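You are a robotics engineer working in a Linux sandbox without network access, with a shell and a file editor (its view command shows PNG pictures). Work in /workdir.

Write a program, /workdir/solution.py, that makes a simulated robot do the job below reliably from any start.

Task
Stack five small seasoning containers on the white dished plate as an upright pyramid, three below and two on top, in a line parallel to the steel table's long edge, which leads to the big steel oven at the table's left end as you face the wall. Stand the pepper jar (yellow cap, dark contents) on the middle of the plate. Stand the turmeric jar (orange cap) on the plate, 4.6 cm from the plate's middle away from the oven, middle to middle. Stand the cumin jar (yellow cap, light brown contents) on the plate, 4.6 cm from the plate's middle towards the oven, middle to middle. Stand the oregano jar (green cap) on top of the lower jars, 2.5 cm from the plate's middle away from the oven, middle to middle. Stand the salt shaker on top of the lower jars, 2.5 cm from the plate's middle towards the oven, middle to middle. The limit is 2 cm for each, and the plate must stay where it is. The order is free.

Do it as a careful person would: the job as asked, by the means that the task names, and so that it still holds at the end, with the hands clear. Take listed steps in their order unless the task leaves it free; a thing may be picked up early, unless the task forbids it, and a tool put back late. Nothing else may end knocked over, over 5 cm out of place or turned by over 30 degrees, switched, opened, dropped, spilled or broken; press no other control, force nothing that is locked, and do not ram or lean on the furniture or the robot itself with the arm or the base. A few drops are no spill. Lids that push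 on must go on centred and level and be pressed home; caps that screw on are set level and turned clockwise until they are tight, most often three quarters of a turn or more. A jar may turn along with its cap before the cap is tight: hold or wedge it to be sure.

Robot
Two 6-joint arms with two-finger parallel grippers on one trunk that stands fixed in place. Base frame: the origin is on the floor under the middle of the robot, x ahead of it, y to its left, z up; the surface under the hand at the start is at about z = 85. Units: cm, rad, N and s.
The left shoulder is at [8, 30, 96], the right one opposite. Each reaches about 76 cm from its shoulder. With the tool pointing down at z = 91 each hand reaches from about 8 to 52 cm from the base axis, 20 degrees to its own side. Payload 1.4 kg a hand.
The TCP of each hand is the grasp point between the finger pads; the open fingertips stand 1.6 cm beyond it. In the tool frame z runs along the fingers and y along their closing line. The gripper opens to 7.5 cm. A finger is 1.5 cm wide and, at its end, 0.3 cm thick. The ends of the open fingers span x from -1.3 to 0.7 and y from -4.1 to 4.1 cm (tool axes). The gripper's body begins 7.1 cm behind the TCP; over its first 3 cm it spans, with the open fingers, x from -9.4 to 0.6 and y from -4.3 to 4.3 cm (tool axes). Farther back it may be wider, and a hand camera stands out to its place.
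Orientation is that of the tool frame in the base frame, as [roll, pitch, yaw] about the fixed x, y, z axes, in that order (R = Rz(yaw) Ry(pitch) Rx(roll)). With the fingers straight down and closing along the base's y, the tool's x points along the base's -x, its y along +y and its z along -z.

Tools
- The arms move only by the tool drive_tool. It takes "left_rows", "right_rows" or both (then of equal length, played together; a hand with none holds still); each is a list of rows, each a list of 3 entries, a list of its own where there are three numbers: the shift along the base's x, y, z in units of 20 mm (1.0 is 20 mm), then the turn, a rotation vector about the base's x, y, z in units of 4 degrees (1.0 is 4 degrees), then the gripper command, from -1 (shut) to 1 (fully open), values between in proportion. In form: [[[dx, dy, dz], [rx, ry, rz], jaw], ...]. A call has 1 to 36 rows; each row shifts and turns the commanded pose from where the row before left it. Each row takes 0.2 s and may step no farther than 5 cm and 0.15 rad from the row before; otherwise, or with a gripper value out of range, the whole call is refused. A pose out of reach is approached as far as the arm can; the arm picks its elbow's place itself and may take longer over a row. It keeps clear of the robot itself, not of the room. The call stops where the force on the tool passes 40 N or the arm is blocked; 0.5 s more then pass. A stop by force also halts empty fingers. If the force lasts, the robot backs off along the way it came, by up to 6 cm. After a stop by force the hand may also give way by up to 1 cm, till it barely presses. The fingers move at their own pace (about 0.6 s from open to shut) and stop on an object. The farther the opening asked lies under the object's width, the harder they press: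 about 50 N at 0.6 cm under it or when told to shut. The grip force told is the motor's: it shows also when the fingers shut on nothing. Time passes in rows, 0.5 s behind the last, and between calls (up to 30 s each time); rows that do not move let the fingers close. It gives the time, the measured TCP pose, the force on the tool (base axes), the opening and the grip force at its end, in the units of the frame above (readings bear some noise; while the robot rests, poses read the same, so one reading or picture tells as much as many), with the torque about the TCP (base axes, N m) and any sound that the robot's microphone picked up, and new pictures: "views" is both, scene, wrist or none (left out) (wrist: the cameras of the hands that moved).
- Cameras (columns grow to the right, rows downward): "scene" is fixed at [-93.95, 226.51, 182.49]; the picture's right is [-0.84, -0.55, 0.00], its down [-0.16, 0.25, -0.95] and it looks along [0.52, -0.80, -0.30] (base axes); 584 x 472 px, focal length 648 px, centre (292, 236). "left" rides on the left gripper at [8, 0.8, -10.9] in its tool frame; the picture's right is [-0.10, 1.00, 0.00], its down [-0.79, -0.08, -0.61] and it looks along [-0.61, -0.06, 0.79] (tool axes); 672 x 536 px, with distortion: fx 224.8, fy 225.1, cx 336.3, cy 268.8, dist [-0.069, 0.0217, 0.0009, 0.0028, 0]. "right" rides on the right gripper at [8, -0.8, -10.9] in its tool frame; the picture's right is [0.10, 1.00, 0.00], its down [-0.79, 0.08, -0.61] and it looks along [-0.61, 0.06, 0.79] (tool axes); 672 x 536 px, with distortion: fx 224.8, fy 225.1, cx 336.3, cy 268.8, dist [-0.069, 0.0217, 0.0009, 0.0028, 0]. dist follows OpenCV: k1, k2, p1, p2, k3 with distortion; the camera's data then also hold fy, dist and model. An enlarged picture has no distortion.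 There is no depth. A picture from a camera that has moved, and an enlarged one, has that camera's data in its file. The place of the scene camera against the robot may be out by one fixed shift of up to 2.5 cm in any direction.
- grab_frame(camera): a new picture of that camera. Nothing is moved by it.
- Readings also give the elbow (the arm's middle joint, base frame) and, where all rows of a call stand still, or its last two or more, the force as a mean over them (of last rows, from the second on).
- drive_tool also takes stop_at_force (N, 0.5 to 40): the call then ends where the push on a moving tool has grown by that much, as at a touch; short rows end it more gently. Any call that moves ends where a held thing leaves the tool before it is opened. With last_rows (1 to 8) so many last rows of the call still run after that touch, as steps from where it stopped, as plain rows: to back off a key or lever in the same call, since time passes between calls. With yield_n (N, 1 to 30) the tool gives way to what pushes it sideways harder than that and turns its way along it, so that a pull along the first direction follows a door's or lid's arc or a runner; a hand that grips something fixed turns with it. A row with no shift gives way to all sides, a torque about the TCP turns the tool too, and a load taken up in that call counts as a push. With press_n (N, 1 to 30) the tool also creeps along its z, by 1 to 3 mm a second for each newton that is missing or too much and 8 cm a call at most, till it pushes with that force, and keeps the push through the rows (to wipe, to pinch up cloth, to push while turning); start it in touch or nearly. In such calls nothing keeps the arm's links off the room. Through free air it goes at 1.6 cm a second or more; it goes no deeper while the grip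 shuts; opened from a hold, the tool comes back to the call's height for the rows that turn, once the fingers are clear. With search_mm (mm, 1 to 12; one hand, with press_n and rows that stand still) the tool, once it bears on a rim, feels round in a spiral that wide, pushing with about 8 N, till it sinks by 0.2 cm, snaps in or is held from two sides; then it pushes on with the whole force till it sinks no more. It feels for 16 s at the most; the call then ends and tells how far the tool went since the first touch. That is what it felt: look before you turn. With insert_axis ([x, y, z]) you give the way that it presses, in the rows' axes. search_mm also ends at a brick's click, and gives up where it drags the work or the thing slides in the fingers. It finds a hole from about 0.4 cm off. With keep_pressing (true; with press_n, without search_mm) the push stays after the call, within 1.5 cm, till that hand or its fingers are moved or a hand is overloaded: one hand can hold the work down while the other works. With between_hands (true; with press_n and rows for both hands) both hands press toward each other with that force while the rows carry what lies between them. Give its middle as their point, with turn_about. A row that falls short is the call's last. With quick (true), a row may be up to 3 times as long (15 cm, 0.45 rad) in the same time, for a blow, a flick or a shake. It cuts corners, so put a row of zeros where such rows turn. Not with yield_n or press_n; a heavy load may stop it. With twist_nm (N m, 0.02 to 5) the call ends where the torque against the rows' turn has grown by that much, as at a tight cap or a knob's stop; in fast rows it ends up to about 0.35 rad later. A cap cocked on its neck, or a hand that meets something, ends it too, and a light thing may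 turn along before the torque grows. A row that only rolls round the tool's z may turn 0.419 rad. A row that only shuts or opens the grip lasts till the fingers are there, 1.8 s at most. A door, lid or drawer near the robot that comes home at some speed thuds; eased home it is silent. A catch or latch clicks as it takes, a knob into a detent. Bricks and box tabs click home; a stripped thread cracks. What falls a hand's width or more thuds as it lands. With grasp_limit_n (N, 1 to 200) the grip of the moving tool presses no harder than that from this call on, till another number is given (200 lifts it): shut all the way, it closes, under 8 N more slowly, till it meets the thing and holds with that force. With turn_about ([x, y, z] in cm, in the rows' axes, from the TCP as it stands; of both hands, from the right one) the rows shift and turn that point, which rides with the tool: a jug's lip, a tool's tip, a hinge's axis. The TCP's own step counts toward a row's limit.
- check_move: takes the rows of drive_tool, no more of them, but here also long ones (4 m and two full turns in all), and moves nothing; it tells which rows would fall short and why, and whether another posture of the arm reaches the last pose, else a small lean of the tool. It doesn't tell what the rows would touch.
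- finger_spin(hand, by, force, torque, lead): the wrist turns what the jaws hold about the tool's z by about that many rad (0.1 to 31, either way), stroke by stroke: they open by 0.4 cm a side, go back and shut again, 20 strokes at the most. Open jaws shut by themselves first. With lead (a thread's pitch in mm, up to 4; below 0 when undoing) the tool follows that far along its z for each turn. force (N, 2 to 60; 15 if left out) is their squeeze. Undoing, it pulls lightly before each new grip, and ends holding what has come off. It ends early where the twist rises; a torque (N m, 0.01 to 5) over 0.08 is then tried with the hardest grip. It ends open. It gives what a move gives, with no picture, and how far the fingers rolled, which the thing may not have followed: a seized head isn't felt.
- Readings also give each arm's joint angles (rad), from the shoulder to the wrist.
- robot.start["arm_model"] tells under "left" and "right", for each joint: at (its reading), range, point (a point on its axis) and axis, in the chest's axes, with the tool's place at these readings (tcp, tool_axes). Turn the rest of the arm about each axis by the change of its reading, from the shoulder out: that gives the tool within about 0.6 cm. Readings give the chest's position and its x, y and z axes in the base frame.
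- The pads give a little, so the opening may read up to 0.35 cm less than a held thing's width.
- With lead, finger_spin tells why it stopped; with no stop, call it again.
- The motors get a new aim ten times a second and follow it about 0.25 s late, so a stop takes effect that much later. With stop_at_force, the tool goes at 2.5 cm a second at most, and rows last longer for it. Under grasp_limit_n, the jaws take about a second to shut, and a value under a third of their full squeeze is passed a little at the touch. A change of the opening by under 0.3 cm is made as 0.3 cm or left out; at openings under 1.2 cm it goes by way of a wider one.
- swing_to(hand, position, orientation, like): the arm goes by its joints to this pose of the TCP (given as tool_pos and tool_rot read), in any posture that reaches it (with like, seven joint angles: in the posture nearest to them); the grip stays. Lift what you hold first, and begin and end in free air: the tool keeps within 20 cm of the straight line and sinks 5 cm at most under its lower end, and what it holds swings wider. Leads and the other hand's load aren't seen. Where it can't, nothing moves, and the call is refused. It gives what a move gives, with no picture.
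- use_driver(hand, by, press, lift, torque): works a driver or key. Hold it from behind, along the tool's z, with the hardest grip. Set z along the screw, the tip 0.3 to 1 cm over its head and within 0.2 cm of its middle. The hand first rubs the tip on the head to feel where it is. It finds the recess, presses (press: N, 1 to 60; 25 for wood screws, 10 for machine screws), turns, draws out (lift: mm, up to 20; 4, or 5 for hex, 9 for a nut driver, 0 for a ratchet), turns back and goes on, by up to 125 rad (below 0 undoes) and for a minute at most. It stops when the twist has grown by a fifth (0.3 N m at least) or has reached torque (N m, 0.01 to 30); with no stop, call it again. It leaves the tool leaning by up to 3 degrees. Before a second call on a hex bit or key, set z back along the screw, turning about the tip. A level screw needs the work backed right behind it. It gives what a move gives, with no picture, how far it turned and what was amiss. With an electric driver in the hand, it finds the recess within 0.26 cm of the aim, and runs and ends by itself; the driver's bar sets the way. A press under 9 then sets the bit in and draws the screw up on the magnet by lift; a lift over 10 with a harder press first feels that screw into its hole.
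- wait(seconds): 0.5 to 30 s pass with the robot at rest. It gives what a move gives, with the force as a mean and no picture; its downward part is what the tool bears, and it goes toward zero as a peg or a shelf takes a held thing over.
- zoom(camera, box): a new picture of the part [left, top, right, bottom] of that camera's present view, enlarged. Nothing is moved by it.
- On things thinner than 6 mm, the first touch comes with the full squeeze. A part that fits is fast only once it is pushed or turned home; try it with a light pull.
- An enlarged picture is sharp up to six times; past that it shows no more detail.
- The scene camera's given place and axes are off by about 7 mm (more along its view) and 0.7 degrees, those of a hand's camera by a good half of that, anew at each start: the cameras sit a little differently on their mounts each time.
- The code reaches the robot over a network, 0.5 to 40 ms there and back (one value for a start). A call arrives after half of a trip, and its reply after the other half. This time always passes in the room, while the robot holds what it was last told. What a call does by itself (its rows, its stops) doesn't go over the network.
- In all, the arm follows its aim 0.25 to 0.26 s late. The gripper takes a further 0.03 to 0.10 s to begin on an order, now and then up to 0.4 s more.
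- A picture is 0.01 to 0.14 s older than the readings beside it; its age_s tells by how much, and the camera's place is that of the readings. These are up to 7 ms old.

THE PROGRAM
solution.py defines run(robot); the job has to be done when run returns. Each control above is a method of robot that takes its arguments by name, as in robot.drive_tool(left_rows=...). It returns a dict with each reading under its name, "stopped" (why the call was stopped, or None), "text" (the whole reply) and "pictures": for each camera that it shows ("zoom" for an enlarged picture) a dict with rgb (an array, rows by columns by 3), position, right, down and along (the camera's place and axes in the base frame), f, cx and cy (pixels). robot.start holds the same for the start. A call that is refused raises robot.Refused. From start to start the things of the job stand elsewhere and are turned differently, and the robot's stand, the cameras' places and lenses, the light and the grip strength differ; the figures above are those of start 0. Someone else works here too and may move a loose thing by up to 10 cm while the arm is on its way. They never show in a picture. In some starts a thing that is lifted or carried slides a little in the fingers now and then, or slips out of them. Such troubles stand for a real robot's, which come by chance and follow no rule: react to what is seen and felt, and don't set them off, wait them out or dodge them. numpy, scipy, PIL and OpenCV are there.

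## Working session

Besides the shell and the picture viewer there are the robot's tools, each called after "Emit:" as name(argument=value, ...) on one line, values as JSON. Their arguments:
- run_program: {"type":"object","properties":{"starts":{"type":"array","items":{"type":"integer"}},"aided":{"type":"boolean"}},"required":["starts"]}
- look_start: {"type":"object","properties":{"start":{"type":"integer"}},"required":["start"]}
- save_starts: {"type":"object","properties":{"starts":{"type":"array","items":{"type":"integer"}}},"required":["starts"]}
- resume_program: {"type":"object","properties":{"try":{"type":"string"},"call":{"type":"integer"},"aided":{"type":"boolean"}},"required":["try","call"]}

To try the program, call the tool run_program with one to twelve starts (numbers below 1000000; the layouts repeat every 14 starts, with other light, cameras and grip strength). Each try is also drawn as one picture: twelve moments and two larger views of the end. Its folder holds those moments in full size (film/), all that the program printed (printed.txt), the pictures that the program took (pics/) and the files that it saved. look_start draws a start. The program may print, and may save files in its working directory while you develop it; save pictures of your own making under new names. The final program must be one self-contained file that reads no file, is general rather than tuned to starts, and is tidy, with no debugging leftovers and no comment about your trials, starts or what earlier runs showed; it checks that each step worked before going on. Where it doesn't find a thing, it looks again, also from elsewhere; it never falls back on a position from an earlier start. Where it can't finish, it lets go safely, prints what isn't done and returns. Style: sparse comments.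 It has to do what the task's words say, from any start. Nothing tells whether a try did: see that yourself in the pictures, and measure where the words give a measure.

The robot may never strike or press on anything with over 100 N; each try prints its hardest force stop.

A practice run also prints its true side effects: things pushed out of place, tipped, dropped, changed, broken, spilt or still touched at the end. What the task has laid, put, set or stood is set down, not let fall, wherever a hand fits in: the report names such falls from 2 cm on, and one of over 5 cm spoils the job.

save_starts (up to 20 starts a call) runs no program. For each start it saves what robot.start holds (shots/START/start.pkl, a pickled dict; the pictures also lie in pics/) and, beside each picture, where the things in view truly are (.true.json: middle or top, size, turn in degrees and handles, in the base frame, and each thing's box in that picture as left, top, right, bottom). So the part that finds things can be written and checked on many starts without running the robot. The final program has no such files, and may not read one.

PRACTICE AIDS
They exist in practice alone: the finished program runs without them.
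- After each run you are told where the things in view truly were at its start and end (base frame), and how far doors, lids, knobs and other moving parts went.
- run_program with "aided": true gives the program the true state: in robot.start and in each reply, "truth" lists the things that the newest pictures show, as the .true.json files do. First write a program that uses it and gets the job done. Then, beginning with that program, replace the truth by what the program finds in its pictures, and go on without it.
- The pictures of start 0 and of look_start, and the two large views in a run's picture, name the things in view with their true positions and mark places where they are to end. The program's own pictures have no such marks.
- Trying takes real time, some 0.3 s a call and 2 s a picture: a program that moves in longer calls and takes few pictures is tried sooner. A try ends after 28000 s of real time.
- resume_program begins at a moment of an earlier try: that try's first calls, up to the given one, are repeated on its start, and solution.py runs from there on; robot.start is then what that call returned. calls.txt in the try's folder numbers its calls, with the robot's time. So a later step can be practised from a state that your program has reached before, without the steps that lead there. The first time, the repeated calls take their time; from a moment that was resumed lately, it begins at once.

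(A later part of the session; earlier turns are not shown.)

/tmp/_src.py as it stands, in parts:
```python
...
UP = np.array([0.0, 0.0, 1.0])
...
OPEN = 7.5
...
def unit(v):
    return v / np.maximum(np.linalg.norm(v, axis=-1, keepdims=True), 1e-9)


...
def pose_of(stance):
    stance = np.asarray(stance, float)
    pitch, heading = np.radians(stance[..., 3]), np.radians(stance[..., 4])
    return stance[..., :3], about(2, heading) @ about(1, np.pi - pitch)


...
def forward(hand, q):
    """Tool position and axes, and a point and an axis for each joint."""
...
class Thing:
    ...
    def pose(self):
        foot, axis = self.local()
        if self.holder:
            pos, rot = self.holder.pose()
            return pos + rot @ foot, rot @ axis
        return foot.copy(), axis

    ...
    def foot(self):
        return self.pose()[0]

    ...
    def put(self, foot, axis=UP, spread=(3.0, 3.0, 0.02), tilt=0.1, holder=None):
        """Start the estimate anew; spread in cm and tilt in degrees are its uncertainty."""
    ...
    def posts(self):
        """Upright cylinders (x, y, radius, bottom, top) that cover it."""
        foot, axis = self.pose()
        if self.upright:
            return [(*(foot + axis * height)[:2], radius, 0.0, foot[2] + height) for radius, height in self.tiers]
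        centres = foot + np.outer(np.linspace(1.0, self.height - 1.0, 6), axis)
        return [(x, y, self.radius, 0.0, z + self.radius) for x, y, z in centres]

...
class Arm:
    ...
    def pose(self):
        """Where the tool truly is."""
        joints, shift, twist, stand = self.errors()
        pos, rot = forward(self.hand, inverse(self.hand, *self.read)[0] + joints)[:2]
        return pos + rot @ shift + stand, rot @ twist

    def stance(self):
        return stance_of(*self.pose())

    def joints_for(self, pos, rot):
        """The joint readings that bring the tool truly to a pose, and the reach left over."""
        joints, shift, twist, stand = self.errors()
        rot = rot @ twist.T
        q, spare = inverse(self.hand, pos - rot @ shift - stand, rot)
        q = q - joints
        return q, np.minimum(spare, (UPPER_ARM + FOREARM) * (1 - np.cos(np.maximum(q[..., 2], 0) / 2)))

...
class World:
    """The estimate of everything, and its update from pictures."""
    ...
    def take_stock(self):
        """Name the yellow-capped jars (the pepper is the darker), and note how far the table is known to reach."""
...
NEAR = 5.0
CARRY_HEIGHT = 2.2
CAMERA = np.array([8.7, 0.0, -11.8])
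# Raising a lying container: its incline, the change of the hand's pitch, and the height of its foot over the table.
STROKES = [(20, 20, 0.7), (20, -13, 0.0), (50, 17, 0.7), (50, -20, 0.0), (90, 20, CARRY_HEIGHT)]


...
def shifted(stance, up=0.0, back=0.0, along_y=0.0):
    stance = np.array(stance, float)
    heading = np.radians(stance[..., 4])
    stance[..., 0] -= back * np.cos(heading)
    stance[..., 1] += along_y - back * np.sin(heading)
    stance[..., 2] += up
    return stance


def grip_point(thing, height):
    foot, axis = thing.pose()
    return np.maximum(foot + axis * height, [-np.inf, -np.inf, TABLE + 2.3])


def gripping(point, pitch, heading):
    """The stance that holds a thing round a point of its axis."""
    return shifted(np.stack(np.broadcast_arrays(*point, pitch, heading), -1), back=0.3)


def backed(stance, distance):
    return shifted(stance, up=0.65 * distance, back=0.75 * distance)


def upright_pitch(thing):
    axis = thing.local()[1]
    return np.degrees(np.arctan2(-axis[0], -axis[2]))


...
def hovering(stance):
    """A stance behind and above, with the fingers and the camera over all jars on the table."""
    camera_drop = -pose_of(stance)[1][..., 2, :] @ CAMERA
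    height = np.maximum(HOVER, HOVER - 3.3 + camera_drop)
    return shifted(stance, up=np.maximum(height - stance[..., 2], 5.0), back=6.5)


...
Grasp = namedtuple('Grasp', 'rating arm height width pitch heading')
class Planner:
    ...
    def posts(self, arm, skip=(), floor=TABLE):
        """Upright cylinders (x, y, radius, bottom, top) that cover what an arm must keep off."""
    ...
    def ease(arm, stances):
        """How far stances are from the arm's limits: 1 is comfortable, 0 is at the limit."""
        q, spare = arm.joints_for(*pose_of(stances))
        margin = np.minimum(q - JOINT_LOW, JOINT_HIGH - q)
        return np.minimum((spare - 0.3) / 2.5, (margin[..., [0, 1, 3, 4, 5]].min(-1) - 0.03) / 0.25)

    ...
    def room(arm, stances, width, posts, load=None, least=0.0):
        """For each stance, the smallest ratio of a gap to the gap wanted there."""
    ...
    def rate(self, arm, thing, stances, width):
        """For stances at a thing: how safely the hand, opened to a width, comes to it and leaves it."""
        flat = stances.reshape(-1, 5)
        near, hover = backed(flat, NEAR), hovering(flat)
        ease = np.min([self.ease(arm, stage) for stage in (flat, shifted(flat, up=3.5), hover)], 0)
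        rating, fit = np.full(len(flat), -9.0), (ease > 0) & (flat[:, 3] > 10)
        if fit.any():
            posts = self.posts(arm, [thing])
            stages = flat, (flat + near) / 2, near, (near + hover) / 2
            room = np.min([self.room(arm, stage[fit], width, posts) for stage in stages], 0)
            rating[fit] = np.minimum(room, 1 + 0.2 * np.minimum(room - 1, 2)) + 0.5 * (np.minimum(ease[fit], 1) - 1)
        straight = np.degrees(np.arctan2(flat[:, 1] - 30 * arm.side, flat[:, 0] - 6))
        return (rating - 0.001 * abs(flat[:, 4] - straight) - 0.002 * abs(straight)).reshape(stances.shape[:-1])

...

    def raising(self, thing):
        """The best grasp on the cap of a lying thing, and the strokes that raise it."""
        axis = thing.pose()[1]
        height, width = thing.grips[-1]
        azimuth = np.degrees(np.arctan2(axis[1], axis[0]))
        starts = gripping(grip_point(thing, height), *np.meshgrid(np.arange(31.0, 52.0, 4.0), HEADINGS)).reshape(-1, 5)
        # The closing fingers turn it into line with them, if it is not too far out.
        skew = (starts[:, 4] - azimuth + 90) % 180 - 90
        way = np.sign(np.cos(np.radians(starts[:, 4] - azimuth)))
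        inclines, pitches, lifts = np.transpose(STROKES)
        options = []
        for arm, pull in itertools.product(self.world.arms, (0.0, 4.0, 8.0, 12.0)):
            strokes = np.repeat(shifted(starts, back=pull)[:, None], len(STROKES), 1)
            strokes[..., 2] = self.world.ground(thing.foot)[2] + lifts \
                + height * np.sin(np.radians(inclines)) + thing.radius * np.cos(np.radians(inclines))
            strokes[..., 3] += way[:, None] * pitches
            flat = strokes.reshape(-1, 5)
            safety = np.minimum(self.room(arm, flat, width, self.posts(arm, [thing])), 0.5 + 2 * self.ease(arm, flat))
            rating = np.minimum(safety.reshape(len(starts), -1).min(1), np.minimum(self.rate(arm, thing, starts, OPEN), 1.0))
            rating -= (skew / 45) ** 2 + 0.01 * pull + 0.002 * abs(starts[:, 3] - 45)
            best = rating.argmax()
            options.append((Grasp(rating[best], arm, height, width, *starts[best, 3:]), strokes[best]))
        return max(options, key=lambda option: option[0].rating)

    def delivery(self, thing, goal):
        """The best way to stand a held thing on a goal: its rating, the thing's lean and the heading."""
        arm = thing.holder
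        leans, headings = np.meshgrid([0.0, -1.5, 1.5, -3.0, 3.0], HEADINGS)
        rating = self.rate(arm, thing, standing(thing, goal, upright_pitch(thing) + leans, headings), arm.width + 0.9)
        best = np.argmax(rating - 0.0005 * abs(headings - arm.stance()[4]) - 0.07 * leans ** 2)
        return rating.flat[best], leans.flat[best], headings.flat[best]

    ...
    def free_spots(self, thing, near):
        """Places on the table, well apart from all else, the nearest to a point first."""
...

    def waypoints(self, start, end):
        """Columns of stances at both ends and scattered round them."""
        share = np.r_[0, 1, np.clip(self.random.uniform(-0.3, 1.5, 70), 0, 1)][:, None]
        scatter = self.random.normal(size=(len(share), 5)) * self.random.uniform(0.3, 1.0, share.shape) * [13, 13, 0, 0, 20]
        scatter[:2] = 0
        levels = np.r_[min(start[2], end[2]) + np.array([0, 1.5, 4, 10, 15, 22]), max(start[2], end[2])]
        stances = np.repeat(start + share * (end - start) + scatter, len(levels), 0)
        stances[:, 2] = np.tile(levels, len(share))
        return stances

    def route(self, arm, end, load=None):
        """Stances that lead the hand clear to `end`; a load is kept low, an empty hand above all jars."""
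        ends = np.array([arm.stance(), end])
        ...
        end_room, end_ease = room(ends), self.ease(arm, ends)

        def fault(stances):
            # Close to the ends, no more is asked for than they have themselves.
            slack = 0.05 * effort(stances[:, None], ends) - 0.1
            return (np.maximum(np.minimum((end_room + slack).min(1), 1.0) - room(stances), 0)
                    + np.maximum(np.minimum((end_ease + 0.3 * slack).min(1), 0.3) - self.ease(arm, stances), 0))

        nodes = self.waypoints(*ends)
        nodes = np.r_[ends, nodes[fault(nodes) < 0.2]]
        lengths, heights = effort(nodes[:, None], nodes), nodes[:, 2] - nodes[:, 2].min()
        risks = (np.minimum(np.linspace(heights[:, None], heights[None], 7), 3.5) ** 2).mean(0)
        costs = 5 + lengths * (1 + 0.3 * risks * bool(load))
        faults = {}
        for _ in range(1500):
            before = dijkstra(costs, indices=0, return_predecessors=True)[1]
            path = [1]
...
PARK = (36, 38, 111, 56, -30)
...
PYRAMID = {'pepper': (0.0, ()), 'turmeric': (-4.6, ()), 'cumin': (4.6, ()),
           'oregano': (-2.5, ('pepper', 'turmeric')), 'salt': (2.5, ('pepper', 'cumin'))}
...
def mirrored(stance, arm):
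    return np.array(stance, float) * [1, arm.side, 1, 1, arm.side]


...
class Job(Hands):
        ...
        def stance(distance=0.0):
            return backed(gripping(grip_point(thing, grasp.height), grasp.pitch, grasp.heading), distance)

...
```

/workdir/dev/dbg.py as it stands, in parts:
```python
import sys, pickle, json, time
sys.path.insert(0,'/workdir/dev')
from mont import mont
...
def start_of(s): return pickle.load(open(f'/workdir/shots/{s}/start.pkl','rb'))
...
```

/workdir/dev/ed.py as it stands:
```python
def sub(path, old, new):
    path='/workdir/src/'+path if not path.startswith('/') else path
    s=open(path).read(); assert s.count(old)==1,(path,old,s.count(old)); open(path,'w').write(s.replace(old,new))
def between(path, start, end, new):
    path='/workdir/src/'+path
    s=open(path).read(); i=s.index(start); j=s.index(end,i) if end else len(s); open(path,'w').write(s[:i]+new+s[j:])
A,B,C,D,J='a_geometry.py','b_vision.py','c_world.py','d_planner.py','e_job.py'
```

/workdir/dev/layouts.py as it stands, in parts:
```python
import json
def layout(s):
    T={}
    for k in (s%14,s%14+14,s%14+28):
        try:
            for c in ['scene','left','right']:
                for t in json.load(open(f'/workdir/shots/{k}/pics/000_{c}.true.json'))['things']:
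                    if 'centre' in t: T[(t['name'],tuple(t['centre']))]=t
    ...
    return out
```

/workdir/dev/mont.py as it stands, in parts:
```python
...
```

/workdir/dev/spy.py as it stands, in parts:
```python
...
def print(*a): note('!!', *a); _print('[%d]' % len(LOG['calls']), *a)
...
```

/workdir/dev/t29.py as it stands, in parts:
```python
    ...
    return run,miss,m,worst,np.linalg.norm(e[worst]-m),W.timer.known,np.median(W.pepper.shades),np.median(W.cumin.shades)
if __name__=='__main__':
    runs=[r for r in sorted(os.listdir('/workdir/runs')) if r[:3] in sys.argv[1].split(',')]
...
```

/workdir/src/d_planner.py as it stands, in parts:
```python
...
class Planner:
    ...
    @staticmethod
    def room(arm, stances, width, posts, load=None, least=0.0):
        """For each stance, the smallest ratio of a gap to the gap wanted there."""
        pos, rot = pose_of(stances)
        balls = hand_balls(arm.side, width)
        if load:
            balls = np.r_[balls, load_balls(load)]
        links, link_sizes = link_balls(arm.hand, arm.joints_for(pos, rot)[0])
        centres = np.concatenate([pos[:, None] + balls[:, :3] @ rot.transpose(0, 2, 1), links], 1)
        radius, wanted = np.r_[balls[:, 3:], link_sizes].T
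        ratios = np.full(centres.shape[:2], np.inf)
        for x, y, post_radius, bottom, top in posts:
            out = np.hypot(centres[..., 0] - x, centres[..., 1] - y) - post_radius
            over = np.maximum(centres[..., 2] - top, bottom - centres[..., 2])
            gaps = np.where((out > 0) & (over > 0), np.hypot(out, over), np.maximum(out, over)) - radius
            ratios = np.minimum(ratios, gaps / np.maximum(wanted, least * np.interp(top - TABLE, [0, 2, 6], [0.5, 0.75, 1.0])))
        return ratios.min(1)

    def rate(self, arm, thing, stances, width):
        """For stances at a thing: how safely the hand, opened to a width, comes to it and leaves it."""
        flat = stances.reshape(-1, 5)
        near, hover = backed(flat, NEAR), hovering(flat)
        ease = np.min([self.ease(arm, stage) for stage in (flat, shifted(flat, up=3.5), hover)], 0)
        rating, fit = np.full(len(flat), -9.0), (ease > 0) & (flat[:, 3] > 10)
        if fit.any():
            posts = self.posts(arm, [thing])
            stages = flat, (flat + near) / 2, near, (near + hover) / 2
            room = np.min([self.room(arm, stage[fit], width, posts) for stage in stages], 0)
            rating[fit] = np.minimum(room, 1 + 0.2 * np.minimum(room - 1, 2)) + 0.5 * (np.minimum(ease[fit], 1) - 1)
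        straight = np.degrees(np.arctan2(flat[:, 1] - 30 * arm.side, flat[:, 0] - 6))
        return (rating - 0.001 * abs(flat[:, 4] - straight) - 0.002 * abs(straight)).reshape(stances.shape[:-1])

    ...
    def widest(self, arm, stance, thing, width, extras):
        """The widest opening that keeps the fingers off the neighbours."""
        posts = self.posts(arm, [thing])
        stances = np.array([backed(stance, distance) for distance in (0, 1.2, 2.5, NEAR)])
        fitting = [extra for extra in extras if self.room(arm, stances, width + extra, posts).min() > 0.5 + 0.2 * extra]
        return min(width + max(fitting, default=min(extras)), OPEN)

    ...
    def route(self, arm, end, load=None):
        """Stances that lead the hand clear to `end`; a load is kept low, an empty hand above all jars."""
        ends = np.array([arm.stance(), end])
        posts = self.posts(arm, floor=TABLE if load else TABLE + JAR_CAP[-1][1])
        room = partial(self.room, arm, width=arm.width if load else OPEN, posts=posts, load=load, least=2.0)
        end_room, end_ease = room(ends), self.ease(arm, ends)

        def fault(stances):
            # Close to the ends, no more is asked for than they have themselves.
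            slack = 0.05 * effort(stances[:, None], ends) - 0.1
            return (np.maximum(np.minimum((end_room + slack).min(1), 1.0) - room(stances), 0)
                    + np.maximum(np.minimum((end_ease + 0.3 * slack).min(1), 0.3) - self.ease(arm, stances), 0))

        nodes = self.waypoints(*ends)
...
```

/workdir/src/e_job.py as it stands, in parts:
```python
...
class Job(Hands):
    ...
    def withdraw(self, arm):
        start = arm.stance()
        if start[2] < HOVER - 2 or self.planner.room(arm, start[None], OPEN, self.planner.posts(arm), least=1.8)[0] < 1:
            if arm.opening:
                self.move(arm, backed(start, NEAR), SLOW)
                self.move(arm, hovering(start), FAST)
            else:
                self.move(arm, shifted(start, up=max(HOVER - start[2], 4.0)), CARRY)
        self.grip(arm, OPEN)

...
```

```bash
cd /workdir && python - <<'E'
import sys; sys.path.insert(0,'dev')
from ed import *
sub(D,"""# Raising a lying container: its incline, the change of the hand's pitch, and the height of its foot over the table.
STROKES = [(20, 20, 0.7), (20, -13, 0.0), (50, 17, 0.7), (50, -20, 0.0), (90, 20, CARRY_HEIGHT)]
""","")
sub(D,"CARRY_HEIGHT = 2.2\n","CARRY_HEIGHT = 2.2\nLYING_GRIP = 2.3\n")
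sub(D,"TABLE + 2.3])","TABLE + LYING_GRIP])")
sub(D,"""    heading = np.radians(stance[..., 4])
    stance[..., 0] -= back""","""    heading = np.radians(stance[..., 4] + 180 * (stance[..., 3] < 0))
    stance[..., 0] -= back""")
sub(D,"(ease > 0) & (flat[:, 3] > 10)","ease > 0")
sub(D,"""        best = np.argmax(rating - 0.0005""","""        rating[upright_pitch(thing) + leans < 20] = -9.0
        best = np.argmax(rating - 0.0005""")
between(D,"    def raising(self, thing):","    def delivery(self",'''    def righting(self, thing):
        """A grasp on a lying thing, the stance in which to let it go, and whether it then stands.

        Where a quarter turn of the wrist cannot stand it up at once, it is first laid down so that one can.
        """
        height, width = thing.grips[0]
        axis = thing.pose()[1]
        pitches, headings = np.arange(-50.0, 51.0, 10.0), np.arange(-180.0, 180.0, 10.0)
        spots = self.free_spots(thing, thing.foot - [8, 0, 0])[:120:6]

        def rated(arm, points, pitches, opening):
            grid = np.meshgrid(pitches, headings, indexing='ij')
            stances = np.array([gripping(point, *grid) for point in points])
            return stances, np.minimum(self.rate(arm, thing, stances, opening), 1.0) - 0.005 * np.linalg.norm(
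                stances[..., :2] - thing.foot[:2], axis=-1)

        # The closing fingers turn it into line with them. way is 1 where its cap is ahead of the hand.
        skew = headings - np.degrees(np.arctan2(axis[1], axis[0]))
        arms, options, later = self.world.arms, [], -9.0
        lying = {arm: rated(arm, np.r_[[grip_point(thing, height)], spots + UP * LYING_GRIP], pitches, OPEN) for arm in arms}
        standing = {(arm, way): rated(arm, spots + UP * height, pitches + 90 * way, width + 1.4) for arm in arms for way in (1, -1)}
        for (arm, way), (_, rating) in standing.items():
            onward = np.minimum(lying[arm][1][1:], rating.max((0, 2))[:, None]).max(1)
            later = np.maximum(later, np.roll(onward, 9 * (1 - way), 1))
        for arm, way in standing:
            stances, rating = lying[arm]
            picks = rating[0] - (((skew + 90 * (1 + way)) % 360 - 180) / 45) ** 2
            laid = stances[1:], np.minimum(rating[1:], np.roll(later, 9 * (1 - way), 1)[:, None]) - 0.3
            for stands, (ends, worth) in enumerate((laid, standing[arm, way])):
                for k, pick in enumerate(picks):
                    grasp = Grasp(min(pick.max(), worth[:, k].max()), arm, height, width, pitches[k], headings[pick.argmax()])
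                    options.append((grasp, ends[:, k].reshape(-1, 5)[worth[:, k].argmax()], stands))
        return max(options, key=lambda option: option[0].rating + 0.3 * option[2])

''')
sub(D,"def waypoints(self, start, end):","def waypoints(self, arm, start, end):")
sub(D,"nodes = self.waypoints(*ends)","nodes = self.waypoints(arm, *ends)")
sub(D,'"""Columns of stances at both ends and scattered round them."""','"""Columns of stances at both ends and scattered round them, drawn into reach."""')
sub(D,"""        stances[:, 2] = np.tile(levels, len(share))
""","""        stances[:, 2] = np.tile(levels, len(share))
        for _ in range(8):
            far = self.ease(arm, stances) < 0
            stances[far, :2] += 3 * unit([6, 30 * arm.side] - stances[far, :2])
""")
E
cat > dev/t34.py <<'E'
# offline: righting plans and routes for made-up lying things
import sys; sys.path.insert(0,'/workdir/dev')
from dbg import *
from layouts import layout
from multiprocessing import Pool
def job(seed):
    rng=np.random.default_rng(seed); s=seed%14; W=World(start_of(s)); P=Planner(W)
    for k,v in layout(s).items(): getattr(W,k).put(np.r_[v,85.])
    W.pepper.shades,W.cumin.shades=(0,),(1,); W.take_stock()
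    order=list(PYRAMID); n=rng.integers(5); t=getattr(W,order[n])
    for name in order[:n]: getattr(W,name).put(W.plate.foot+[0,PYRAMID[name][0],.62+10.3*bool(PYRAMID[name][1])])
    home=t.foot
    for _ in range(200):
        az=rng.uniform(-np.pi,np.pi); ax=np.array([np.cos(az),np.sin(az),0]); mid=home+(W.plate.foot-home)*rng.uniform(0,.5)+ax*5
        t.put(mid-ax*5+UP*2.14,ax)
        if mid[0]>42 and all(np.hypot(a[0]-b[0],a[1]-b[1])>a[2]+b[2] for a in t.posts() for b in P.posts(None,[t])[1:]): break
    def setarm(a,stance): a.read=pose_of(stance)
    out='%d %s (%.0f,%.0f) az%.0f:'%(seed,t.name[:3],*mid[:2],np.degrees(az)); t0=time.time()
    for step in range(3):
        for a in W.arms: setarm(a,mirrored(PARK,a))
        G,end,stands=P.righting(t); a=G.arm
        out+=' %s %.1f p%d h%d>%d'%(a.hand[0],G.rating,G.pitch,G.heading,end[4])
        if G.rating<0.1: return out+' UNREACHABLE'
        g=gripping(grip_point(t,G.height),G.pitch,G.heading)
        try:
            stage='to'; P.route(a,hovering(g)); setarm(a,g); a.width=G.width
            h=np.radians(G.heading); d=np.array([np.cos(h),np.sin(h),0]); d*=np.sign(d@t.pose()[1])
            t.put(grip_point(t,G.height)-d*G.height-0.16*UP,d,holder=a); setarm(a,shifted(g,up=2.2))
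            stage='carry'; p=P.route(a,shifted(end,up=2.2),t); out+=' z%.0f'%(p[:,2].max()-85); setarm(a,end); t.put(*t.pose()); a.width=7.5
            setarm(a,hovering(end)); stage='park'; P.route(a,mirrored(PARK,a))
        except Trouble: return out+' NOWAY '+stage
        if stands: return out+' OK' +('' if t.upright else ' WRONG')+' %.0fs'%(time.time()-t0)
    return out+' LOOP'
if __name__=='__main__':
    res=Pool(2).map(job,range(int(sys.argv[1]),int(sys.argv[2])),1)
    for r in res:
        if len(sys.argv)>3 or 'OK ' not in r or 'WRONG' in r: print(r)
    print(sum('OK ' in r for r in res),len(res))
E
time python dev/t34.py 0 20 v
```

```text
0 sal (43,38) az-83: l 0.5 p50 h70>140 z6 NOWAY park
1 cum (65,41) az162: l 0.9 p50 h-20>130 z7 NOWAY park
2 sal (53,22) az-147: l 0.7 p50 h10>110 z6 NOWAY park
3 sal (63,35) az30: l -5.1 p50 h-40>120 UNREACHABLE
4 ore (65,-14) az-151: r 0.8 p50 h30>-90 z7 NOWAY park
5 ore (76,-16) az-77: r -9.1 p-50 h100>10 UNREACHABLE
6 cum (46,14) az-136: r 0.8 p50 h40>-100 z7 NOWAY park
7 sal (46,30) az-99: l 0.0 p40 h40>120 UNREACHABLE
8 ore (67,-31) az-39: r -1.5 p40 h-10>90 UNREACHABLE
9 cum (60,27) az100: l 0.3 p50 h-60>-120 z7 NOWAY park
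10 ore (68,-25) az-105: r -0.0 p50 h40>-110 UNREACHABLE
11 pep (52,-31) az-170: r 1.0 p50 h10>-120 z7 NOWAY park
12 ore (65,10) az-115: l -0.6 p50 h10>-140 UNREACHABLE
13 sal (43,28) az161: l 1.0 p50 h-20>120 z6 NOWAY park
14 pep (44,15) az130: l -0.1 p50 h-80>90 UNREACHABLE
15 sal (46,33) az114: l 0.8 p50 h-50>-120 z6 NOWAY park
16 cum (64,19) az-25: l -6.6 p30 h-10>-30 UNREACHABLE
17 ore (57,-13) az-122: r 0.9 p50 h60>-110 z7 NOWAY park
18 sal (69,31) az78: l -0.2 p50 h30>-90 UNREACHABLE
19 cum (63,23) az79: l -2.5 p50 h-50>-130 UNREACHABLE
0 20
real	0m42.559s
user	1m21.699s
sys	0m0.409s
```

```bash
cd /workdir && python - <<'E'
import sys; sys.path.insert(0,'dev')
from ed import *
sub(D,"def waypoints(self, arm, start, end):","def waypoints(self, start, end):")
sub(D,"nodes = self.waypoints(arm, *ends)","nodes = self.waypoints(*ends)")
sub(D,'scattered round them, drawn into reach."""','scattered round them."""')
sub(D,"""        for _ in range(8):
            far = self.ease(arm, stances) < 0
            stances[far, :2] += 3 * unit([6, 30 * arm.side] - stances[far, :2])
""","")
sub(D,'''    def room(arm, stances, width, posts, load=None, least=0.0):
        """For each stance, the smallest ratio of a gap to the gap wanted there."""
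        pos, rot = pose_of(stances)
''','''    def room(arm, poses, width, posts, load=None, least=0.0):
        """For each pose, the smallest ratio of a gap to the gap wanted there."""
        pos, rot = poses
''')
sub(D,"self.room(arm, stage[fit], width, posts)","self.room(arm, pose_of(stage[fit]), width, posts)")
sub(D,"stances = np.array([backed(stance, distance) for distance in (0, 1.2, 2.5, NEAR)])","poses = pose_of([backed(stance, distance) for distance in (0, 1.2, 2.5, NEAR)])")
sub(D,"self.room(arm, stances, width + extra, posts)","self.room(arm, poses, width + extra, posts)")
sub(D,"room(ends), self.ease","room(pose_of(ends)), self.ease")
sub(D,"1.0) - room(stances), 0)","1.0) - room(pose_of(stances)), 0)")
sub(J,"self.planner.room(arm, start[None], OPEN","self.planner.room(arm, pose_of([start]), OPEN")
between(D,"    def righting(self, thing):","    def delivery(self",'''    def righting(self, thing):
        """A grasp on a lying thing and the stance in which to let it go.

        That stands it up with the hand turned over. Where this is out of reach, it lays it down better placed for that.
        """
        height, width = thing.grips[0]
        axis = thing.pose()[1]
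        pitches, headings = np.arange(26.0, 51.0, 8.0), np.arange(-180.0, 180.0, 10.0)
        spots = self.free_spots(thing, thing.foot - [8, 0, 0])[:150:5]

        def rated(arm, points, pitches, opening):
            stances = np.array([gripping(point, *np.meshgrid(pitches, headings, indexing='ij')) for point in points])
            distance = np.linalg.norm(stances[..., :2] - thing.foot[:2], axis=-1)
            return stances, np.minimum(self.rate(arm, thing, stances, opening), 1.0) - 0.005 * distance

        def misfit(azimuth):
            # The closing fingers turn it into line with them, if it is not too far out.
            return (((headings - azimuth + 180) % 360 - 180) / 45) ** 2

        points = np.r_[[grip_point(thing, height)], spots + UP * LYING_GRIP]
        lying = {arm: rated(arm, points, pitches, OPEN) for arm in self.world.arms}
        upright = {arm: rated(arm, spots + UP * height, pitches - 90, width + 1.4) for arm in self.world.arms}
        onward = np.max([np.minimum(lying[arm][1][1:], upright[arm][1].max((0, 2))[:, None]).max(1) for arm in lying], 0)
        to_cap, options = np.degrees(np.arctan2(axis[1], axis[0])), []
        for arm, (stances, rating) in lying.items():
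            ways = [(180, *upright[arm])]
            for turned in (0, 180):
                later = (onward[:, None] - misfit(headings[:, None] + turned + 180)).max(2)
                ways.append((turned, stances[1:], np.minimum(rating[1:], later[:, None]) - 0.4))
            for (turned, ends, worth), k in itertools.product(ways, range(len(pitches))):
                picks = rating[0, k] - misfit(to_cap + turned)
                start, end = stances[0, k, picks.argmax()], ends[:, k].reshape(-1, 5)[worth[:, k].argmax()]
                swing = forward(arm.hand, np.linspace(*arm.joints_for(*pose_of(hovering(np.array([start, end]))))[0], 20))[:2]
                if self.room(arm, swing, OPEN, self.posts(arm, [thing]) + [0, 0, 2, 0, 2]).min() > 0:
                    options.append((Grasp(min(picks.max() - 0.3 * (end[3] > 0), worth[:, k].max()), arm, height, width, *start[3:]), end))
        return max(options, key=lambda option: option[0].rating)

''')
s=open('dev/t34.py').read()
i=s.index("        G,end,stands"); j=s.index("    return out+' LOOP'")
s=s[:i]+'''        G,end=P.righting(t); a=G.arm
        out+=' %s %.1f p%d h%d>%d'%(a.hand[0],G.rating,G.pitch,G.heading,end[4])
        if G.rating<-0.1: return out+' UNREACHABLE'
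        g=gripping(grip_point(t,G.height),G.pitch,G.heading)
        try: P.route(a,hovering(g))
        except Trouble: return out+' NOWAY'
        setarm(a,g); h=np.radians(G.heading); d=np.array([np.cos(h),np.sin(h),0]); d*=np.sign(d@t.pose()[1])
        t.put(grip_point(t,G.height)-d*G.height-0.16*UP,d,holder=a); setarm(a,end); t.put(*t.pose())
        if end[3]<0: return out+' OK' +('' if t.upright else ' WRONG')+' %.0fs'%(time.time()-t0)
'''+s[j:]
open('dev/t34.py','w').write(s)
E
time python dev/t34.py 0 30 v
```

```text
0 sal (43,38) az-83: l 0.5 p50 h70>140 OK 0s
1 cum (65,41) az162: l 0.9 p50 h-20>130 OK 0s
2 sal (53,22) az-147: l 0.7 p50 h10>110 OK 0s
3 sal (63,35) az30: l -1.3 p42 h30>-60 UNREACHABLE
4 ore (65,-14) az-151: r 0.9 p50 h30>-110 OK 0s
5 ore (76,-16) az-77: r -9.1 p26 h100>-100 UNREACHABLE
6 cum (46,14) az-136: l 0.8 p50 h30>-140 OK 0s
7 sal (46,30) az-99: l 0.1 p34 h50>130 OK 0s
8 ore (67,-31) az-39: r -0.7 p42 h-10>50 UNREACHABLE
9 cum (60,27) az100: l 0.3 p50 h-60>-130 OK 0s
10 ore (68,-25) az-105: r -0.0 p50 h40>-110 OK 0s
11 pep (52,-31) az-170: r 1.0 p50 h10>-120 OK 0s
12 ore (65,10) az-115: l -0.6 p50 h10>-150 UNREACHABLE
13 sal (43,28) az161: l 1.0 p50 h-20>120 OK 0s
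14 pep (44,15) az130: l -0.1 p50 h-80>90 UNREACHABLE
15 sal (46,33) az114: l 0.8 p50 h-50>120 OK 0s
16 cum (64,19) az-25: l -0.5 p34 h-20>-60 UNREACHABLE
17 ore (57,-13) az-122: r 0.9 p50 h60>-120 OK 0s
18 sal (69,31) az78: l -0.5 p50 h30>-90 UNREACHABLE
19 cum (63,23) az79: l -2.5 p50 h-50>-130 UNREACHABLE
20 sal (62,24) az-14: l -1.1 p26 h-10>-70 UNREACHABLE
21 tur (54,2) az38: l 0.2 p50 h20>-90 r 0.8 p50 h80>-90 OK 0s
22 ore (64,-36) az-108: r 0.1 p50 h40>-120 OK 0s
23 pep (52,-7) az-139: r 0.9 p50 h40>-90 OK 0s
24 tur (69,-40) az-34: r -0.3 p42 h-20>80 UNREACHABLE
25 cum (54,1) az-180: l 0.6 p42 h0>100 OK 0s
26 sal (46,46) az-96: l 0.9 p50 h80>-90 OK 0s
27 pep (57,-8) az-67: r -0.0 p50 h70>140 OK 0s
28 ore (46,8) az-168: r 0.9 p50 h10>-90 OK 0s
29 sal (47,25) az-85: l 0.3 p50 h-60>-80 r 0.8 p50 h90>140 OK 1s
20 30
real	0m4.680s
user	0m8.200s
sys	0m0.490s
```

```bash
cd /workdir; ls; ls src dev; wc -l src/*; cat dev/build.sh; cat dev/ed.py
```

```text
__pycache__
dev
k0.py
pics
runs
shots
show_truth.py
solution.py
src
start0
dev:
build.sh
dbg.py
ed.py
elib.py
f.sh
kin.py
layouts.py
mont.py
n.sh
score.py
sol_016.py
spy.py
t1.py
t10.py
t11.py
t12.py
t13.py
t14.py
t15.py
t16.py
t17.py
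t18.py
t19.py
t2.py
t20.py
t21.py
t22.py
t23.py
t24.py
t25.py
t26.py
t27.py
t28.py
t29.py
t3.py
t30.py
t31.py
t32.py
t33.py
t34.py
t4.py
t5.py
t6.py
t7.py
t8.py
t9.py
v0.py
x_pivot.py
x_resume.py

src:
a_geometry.py
b_vision.py
c_world.py
d_planner.py
e_job.py
  127 src/a_geometry.py
  378 src/b_vision.py
  538 src/c_world.py
  274 src/d_planner.py
  432 src/e_job.py
 1749 total
#!/bin/bash
cd /workdir
cat src/[a-g]_*.py > solution.py
[ "$1" = final ] || cat dev/spy.py >> solution.py
python -m py_compile solution.py && wc -l solution.py
def sub(path, old, new):
    path='/workdir/src/'+path if not path.startswith('/') else path
    s=open(path).read(); assert s.count(old)==1,(path,old,s.count(old)); open(path,'w').write(s.replace(old,new))
def between(path, start, end, new):
    path='/workdir/src/'+path
    s=open(path).read(); i=s.index(start); j=s.index(end,i) if end else len(s); open(path,'w').write(s[:i]+new+s[j:])
A,B,C,D,J='a_geometry.py','b_vision.py','c_world.py','d_planner.py','e_job.py'
```

```bash
cd /workdir; cat src/a_*.py
```

```text
"""Stack five seasoning containers on the plate as a pyramid.

The hand cameras fit outline models of the things; one Kalman filter holds the
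things' places and the arms' calibration. Units: cm, and rad inside.
A stance is [x, y, z, pitch, heading] of a level gripper, its angles in degrees.
"""
import copy
import itertools
from collections import Counter, namedtuple
from contextlib import suppress
from functools import partial

import cv2
import numpy as np
from scipy.ndimage import maximum_filter, maximum_filter1d, minimum_filter1d
from scipy.sparse.csgraph import dijkstra
from scipy.spatial.transform import Rotation

TABLE = 85.0
UP = np.array([0.0, 0.0, 1.0])
SIDE = {'left': 1, 'right': -1}

UPPER_ARM, FOREARM, WRIST = 26.39, 25.22, 7.37
ELBOW_ZERO = 0.24
HAND = np.array([4.3, 0.0, 16.7])
JOINT_LOW = np.array([-2.5, -1.53, 0.0, -1.53, -1.53, -2.05])
JOINT_HIGH = np.array([2.5, 2.05, 2.8, 1.53, 1.53, 2.05])
JOINT_LAG = np.radians([0.18, 0.55, 0.4, 0.38, 0.25, 0.25])
OPEN = 7.5

# One finger's outline as the hand camera sees it: tool x, distance from the pad, tool z.
FINGER = np.array([
    (0.78, 1.88, -4.22), (0.77, 1.10, -2.32), (0.74, 0.69, -1.25), (0.69, 0.47, 0.22),
    (0.61, 0.25, 1.83), (0.45, 0.0, 1.60), (-0.43, 0.0, 1.68), (-1.35, -0.04, 0.49),
    (-2.74, 0.03, -1.09), (-4.48, 0.17, -3.01)])


class Trouble(Exception):
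    """A step did not work."""


class Lost(Exception):
    """The job cannot be finished."""


def unit(v):
    return v / np.maximum(np.linalg.norm(v, axis=-1, keepdims=True), 1e-9)


def turn(rotvec):
    return Rotation.from_rotvec(rotvec).as_matrix()


def turn_between(start, end):
    return Rotation.from_matrix(end @ np.swapaxes(start, -1, -2)).as_rotvec()


def about(axis, angle):
    """Rotation matrices about base axis number `axis`."""
    i, j = (axis + 1) % 3, (axis + 2) % 3
    m = np.zeros(np.shape(angle) + (3, 3))
    m[..., axis, axis] = 1
    m[..., i, i] = m[..., j, j] = np.cos(angle)
    m[..., j, i] = np.sin(angle)
    m[..., i, j] = -np.sin(angle)
    return m


def pose_of(stance):
    stance = np.asarray(stance, float)
    pitch, heading = np.radians(stance[..., 3]), np.radians(stance[..., 4])
    return stance[..., :3], about(2, heading) @ about(1, np.pi - pitch)


def stance_of(pos, rot):
    heading = np.arctan2(-rot[0, 1], rot[1, 1])
    pitch = np.arctan2(-rot[2, 0], -rot[2, 2])
    return np.r_[pos, np.degrees([pitch, heading])]


def forward(hand, q):
    """Tool position and axes, and a point and an axis for each joint."""
    base = np.array([6.0, 30.0 * SIDE[hand], 96.0])
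    plane = about(2, q[..., 0])
    upper = plane @ about(1, q[..., 1])
    fore = upper @ about(1, q[..., 2])
    link = fore @ about(1, q[..., 3] + ELBOW_ZERO)
    rot = link @ about(0, -q[..., 4]) @ about(2, q[..., 5])
    shoulder = base + 2.0 * plane[..., 0]
    elbow = shoulder + UPPER_ARM * upper[..., 2]
    knuckle = elbow + FOREARM * fore[..., 2]
    wrist = knuckle + WRIST * link[..., 2]
    points = [base, shoulder, elbow, knuckle, wrist, wrist]
    axes = [UP, plane[..., 1], plane[..., 1], plane[..., 1], -link[..., 0], rot[..., 2]]
    return wrist + rot @ HAND, rot, points, axes


def inverse(hand, pos, rot):
    """Joint angles for a tool pose, and the reach that is left over."""
    wrist = pos - rot @ HAND - [6.0, 30.0 * SIDE[hand], 96.0]
    swing = np.arctan2(wrist[..., 1], wrist[..., 0])
    local = about(2, -swing) @ rot
    yaw = np.arcsin(np.clip(local[..., 1, 2], -1, 1))
    lean = np.arctan2(local[..., 0, 2], local[..., 2, 2]) % (2 * np.pi)
    roll = np.arctan2(local[..., 1, 0], local[..., 1, 1])
    out = np.hypot(wrist[..., 0], wrist[..., 1]) - 2.0 - WRIST * np.sin(lean)
    high = wrist[..., 2] - WRIST * np.cos(lean)
    span = np.hypot(out, high)
    cosine = (span ** 2 - UPPER_ARM ** 2 - FOREARM ** 2) / (2 * UPPER_ARM * FOREARM)
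    bend = np.arccos(np.clip(cosine, -1, 1))
    lift = np.arctan2(out, high) - np.arctan2(FOREARM * np.sin(bend), UPPER_ARM + FOREARM * np.cos(bend))
    q = np.stack([swing, lift, bend, lean - lift - bend - ELBOW_ZERO, yaw, roll], -1)
    return q, UPPER_ARM + FOREARM - span


def frame_facing(axis, toward):
    """Rows: the direction across `axis` nearest to `toward`, sideways, and `axis`."""
    side = unit(np.cross(axis, toward + 1e-6))
    return np.stack([np.cross(side, axis), side, axis + 0 * side], -2)


def rings(profile, angles):
    return np.array([(r * np.cos(a), r * np.sin(a), z) for r, z in profile for a in angles])


def angle_between(a, b):
    return np.degrees(np.arccos(np.clip(unit(a) @ unit(b), -1, 1)))
```

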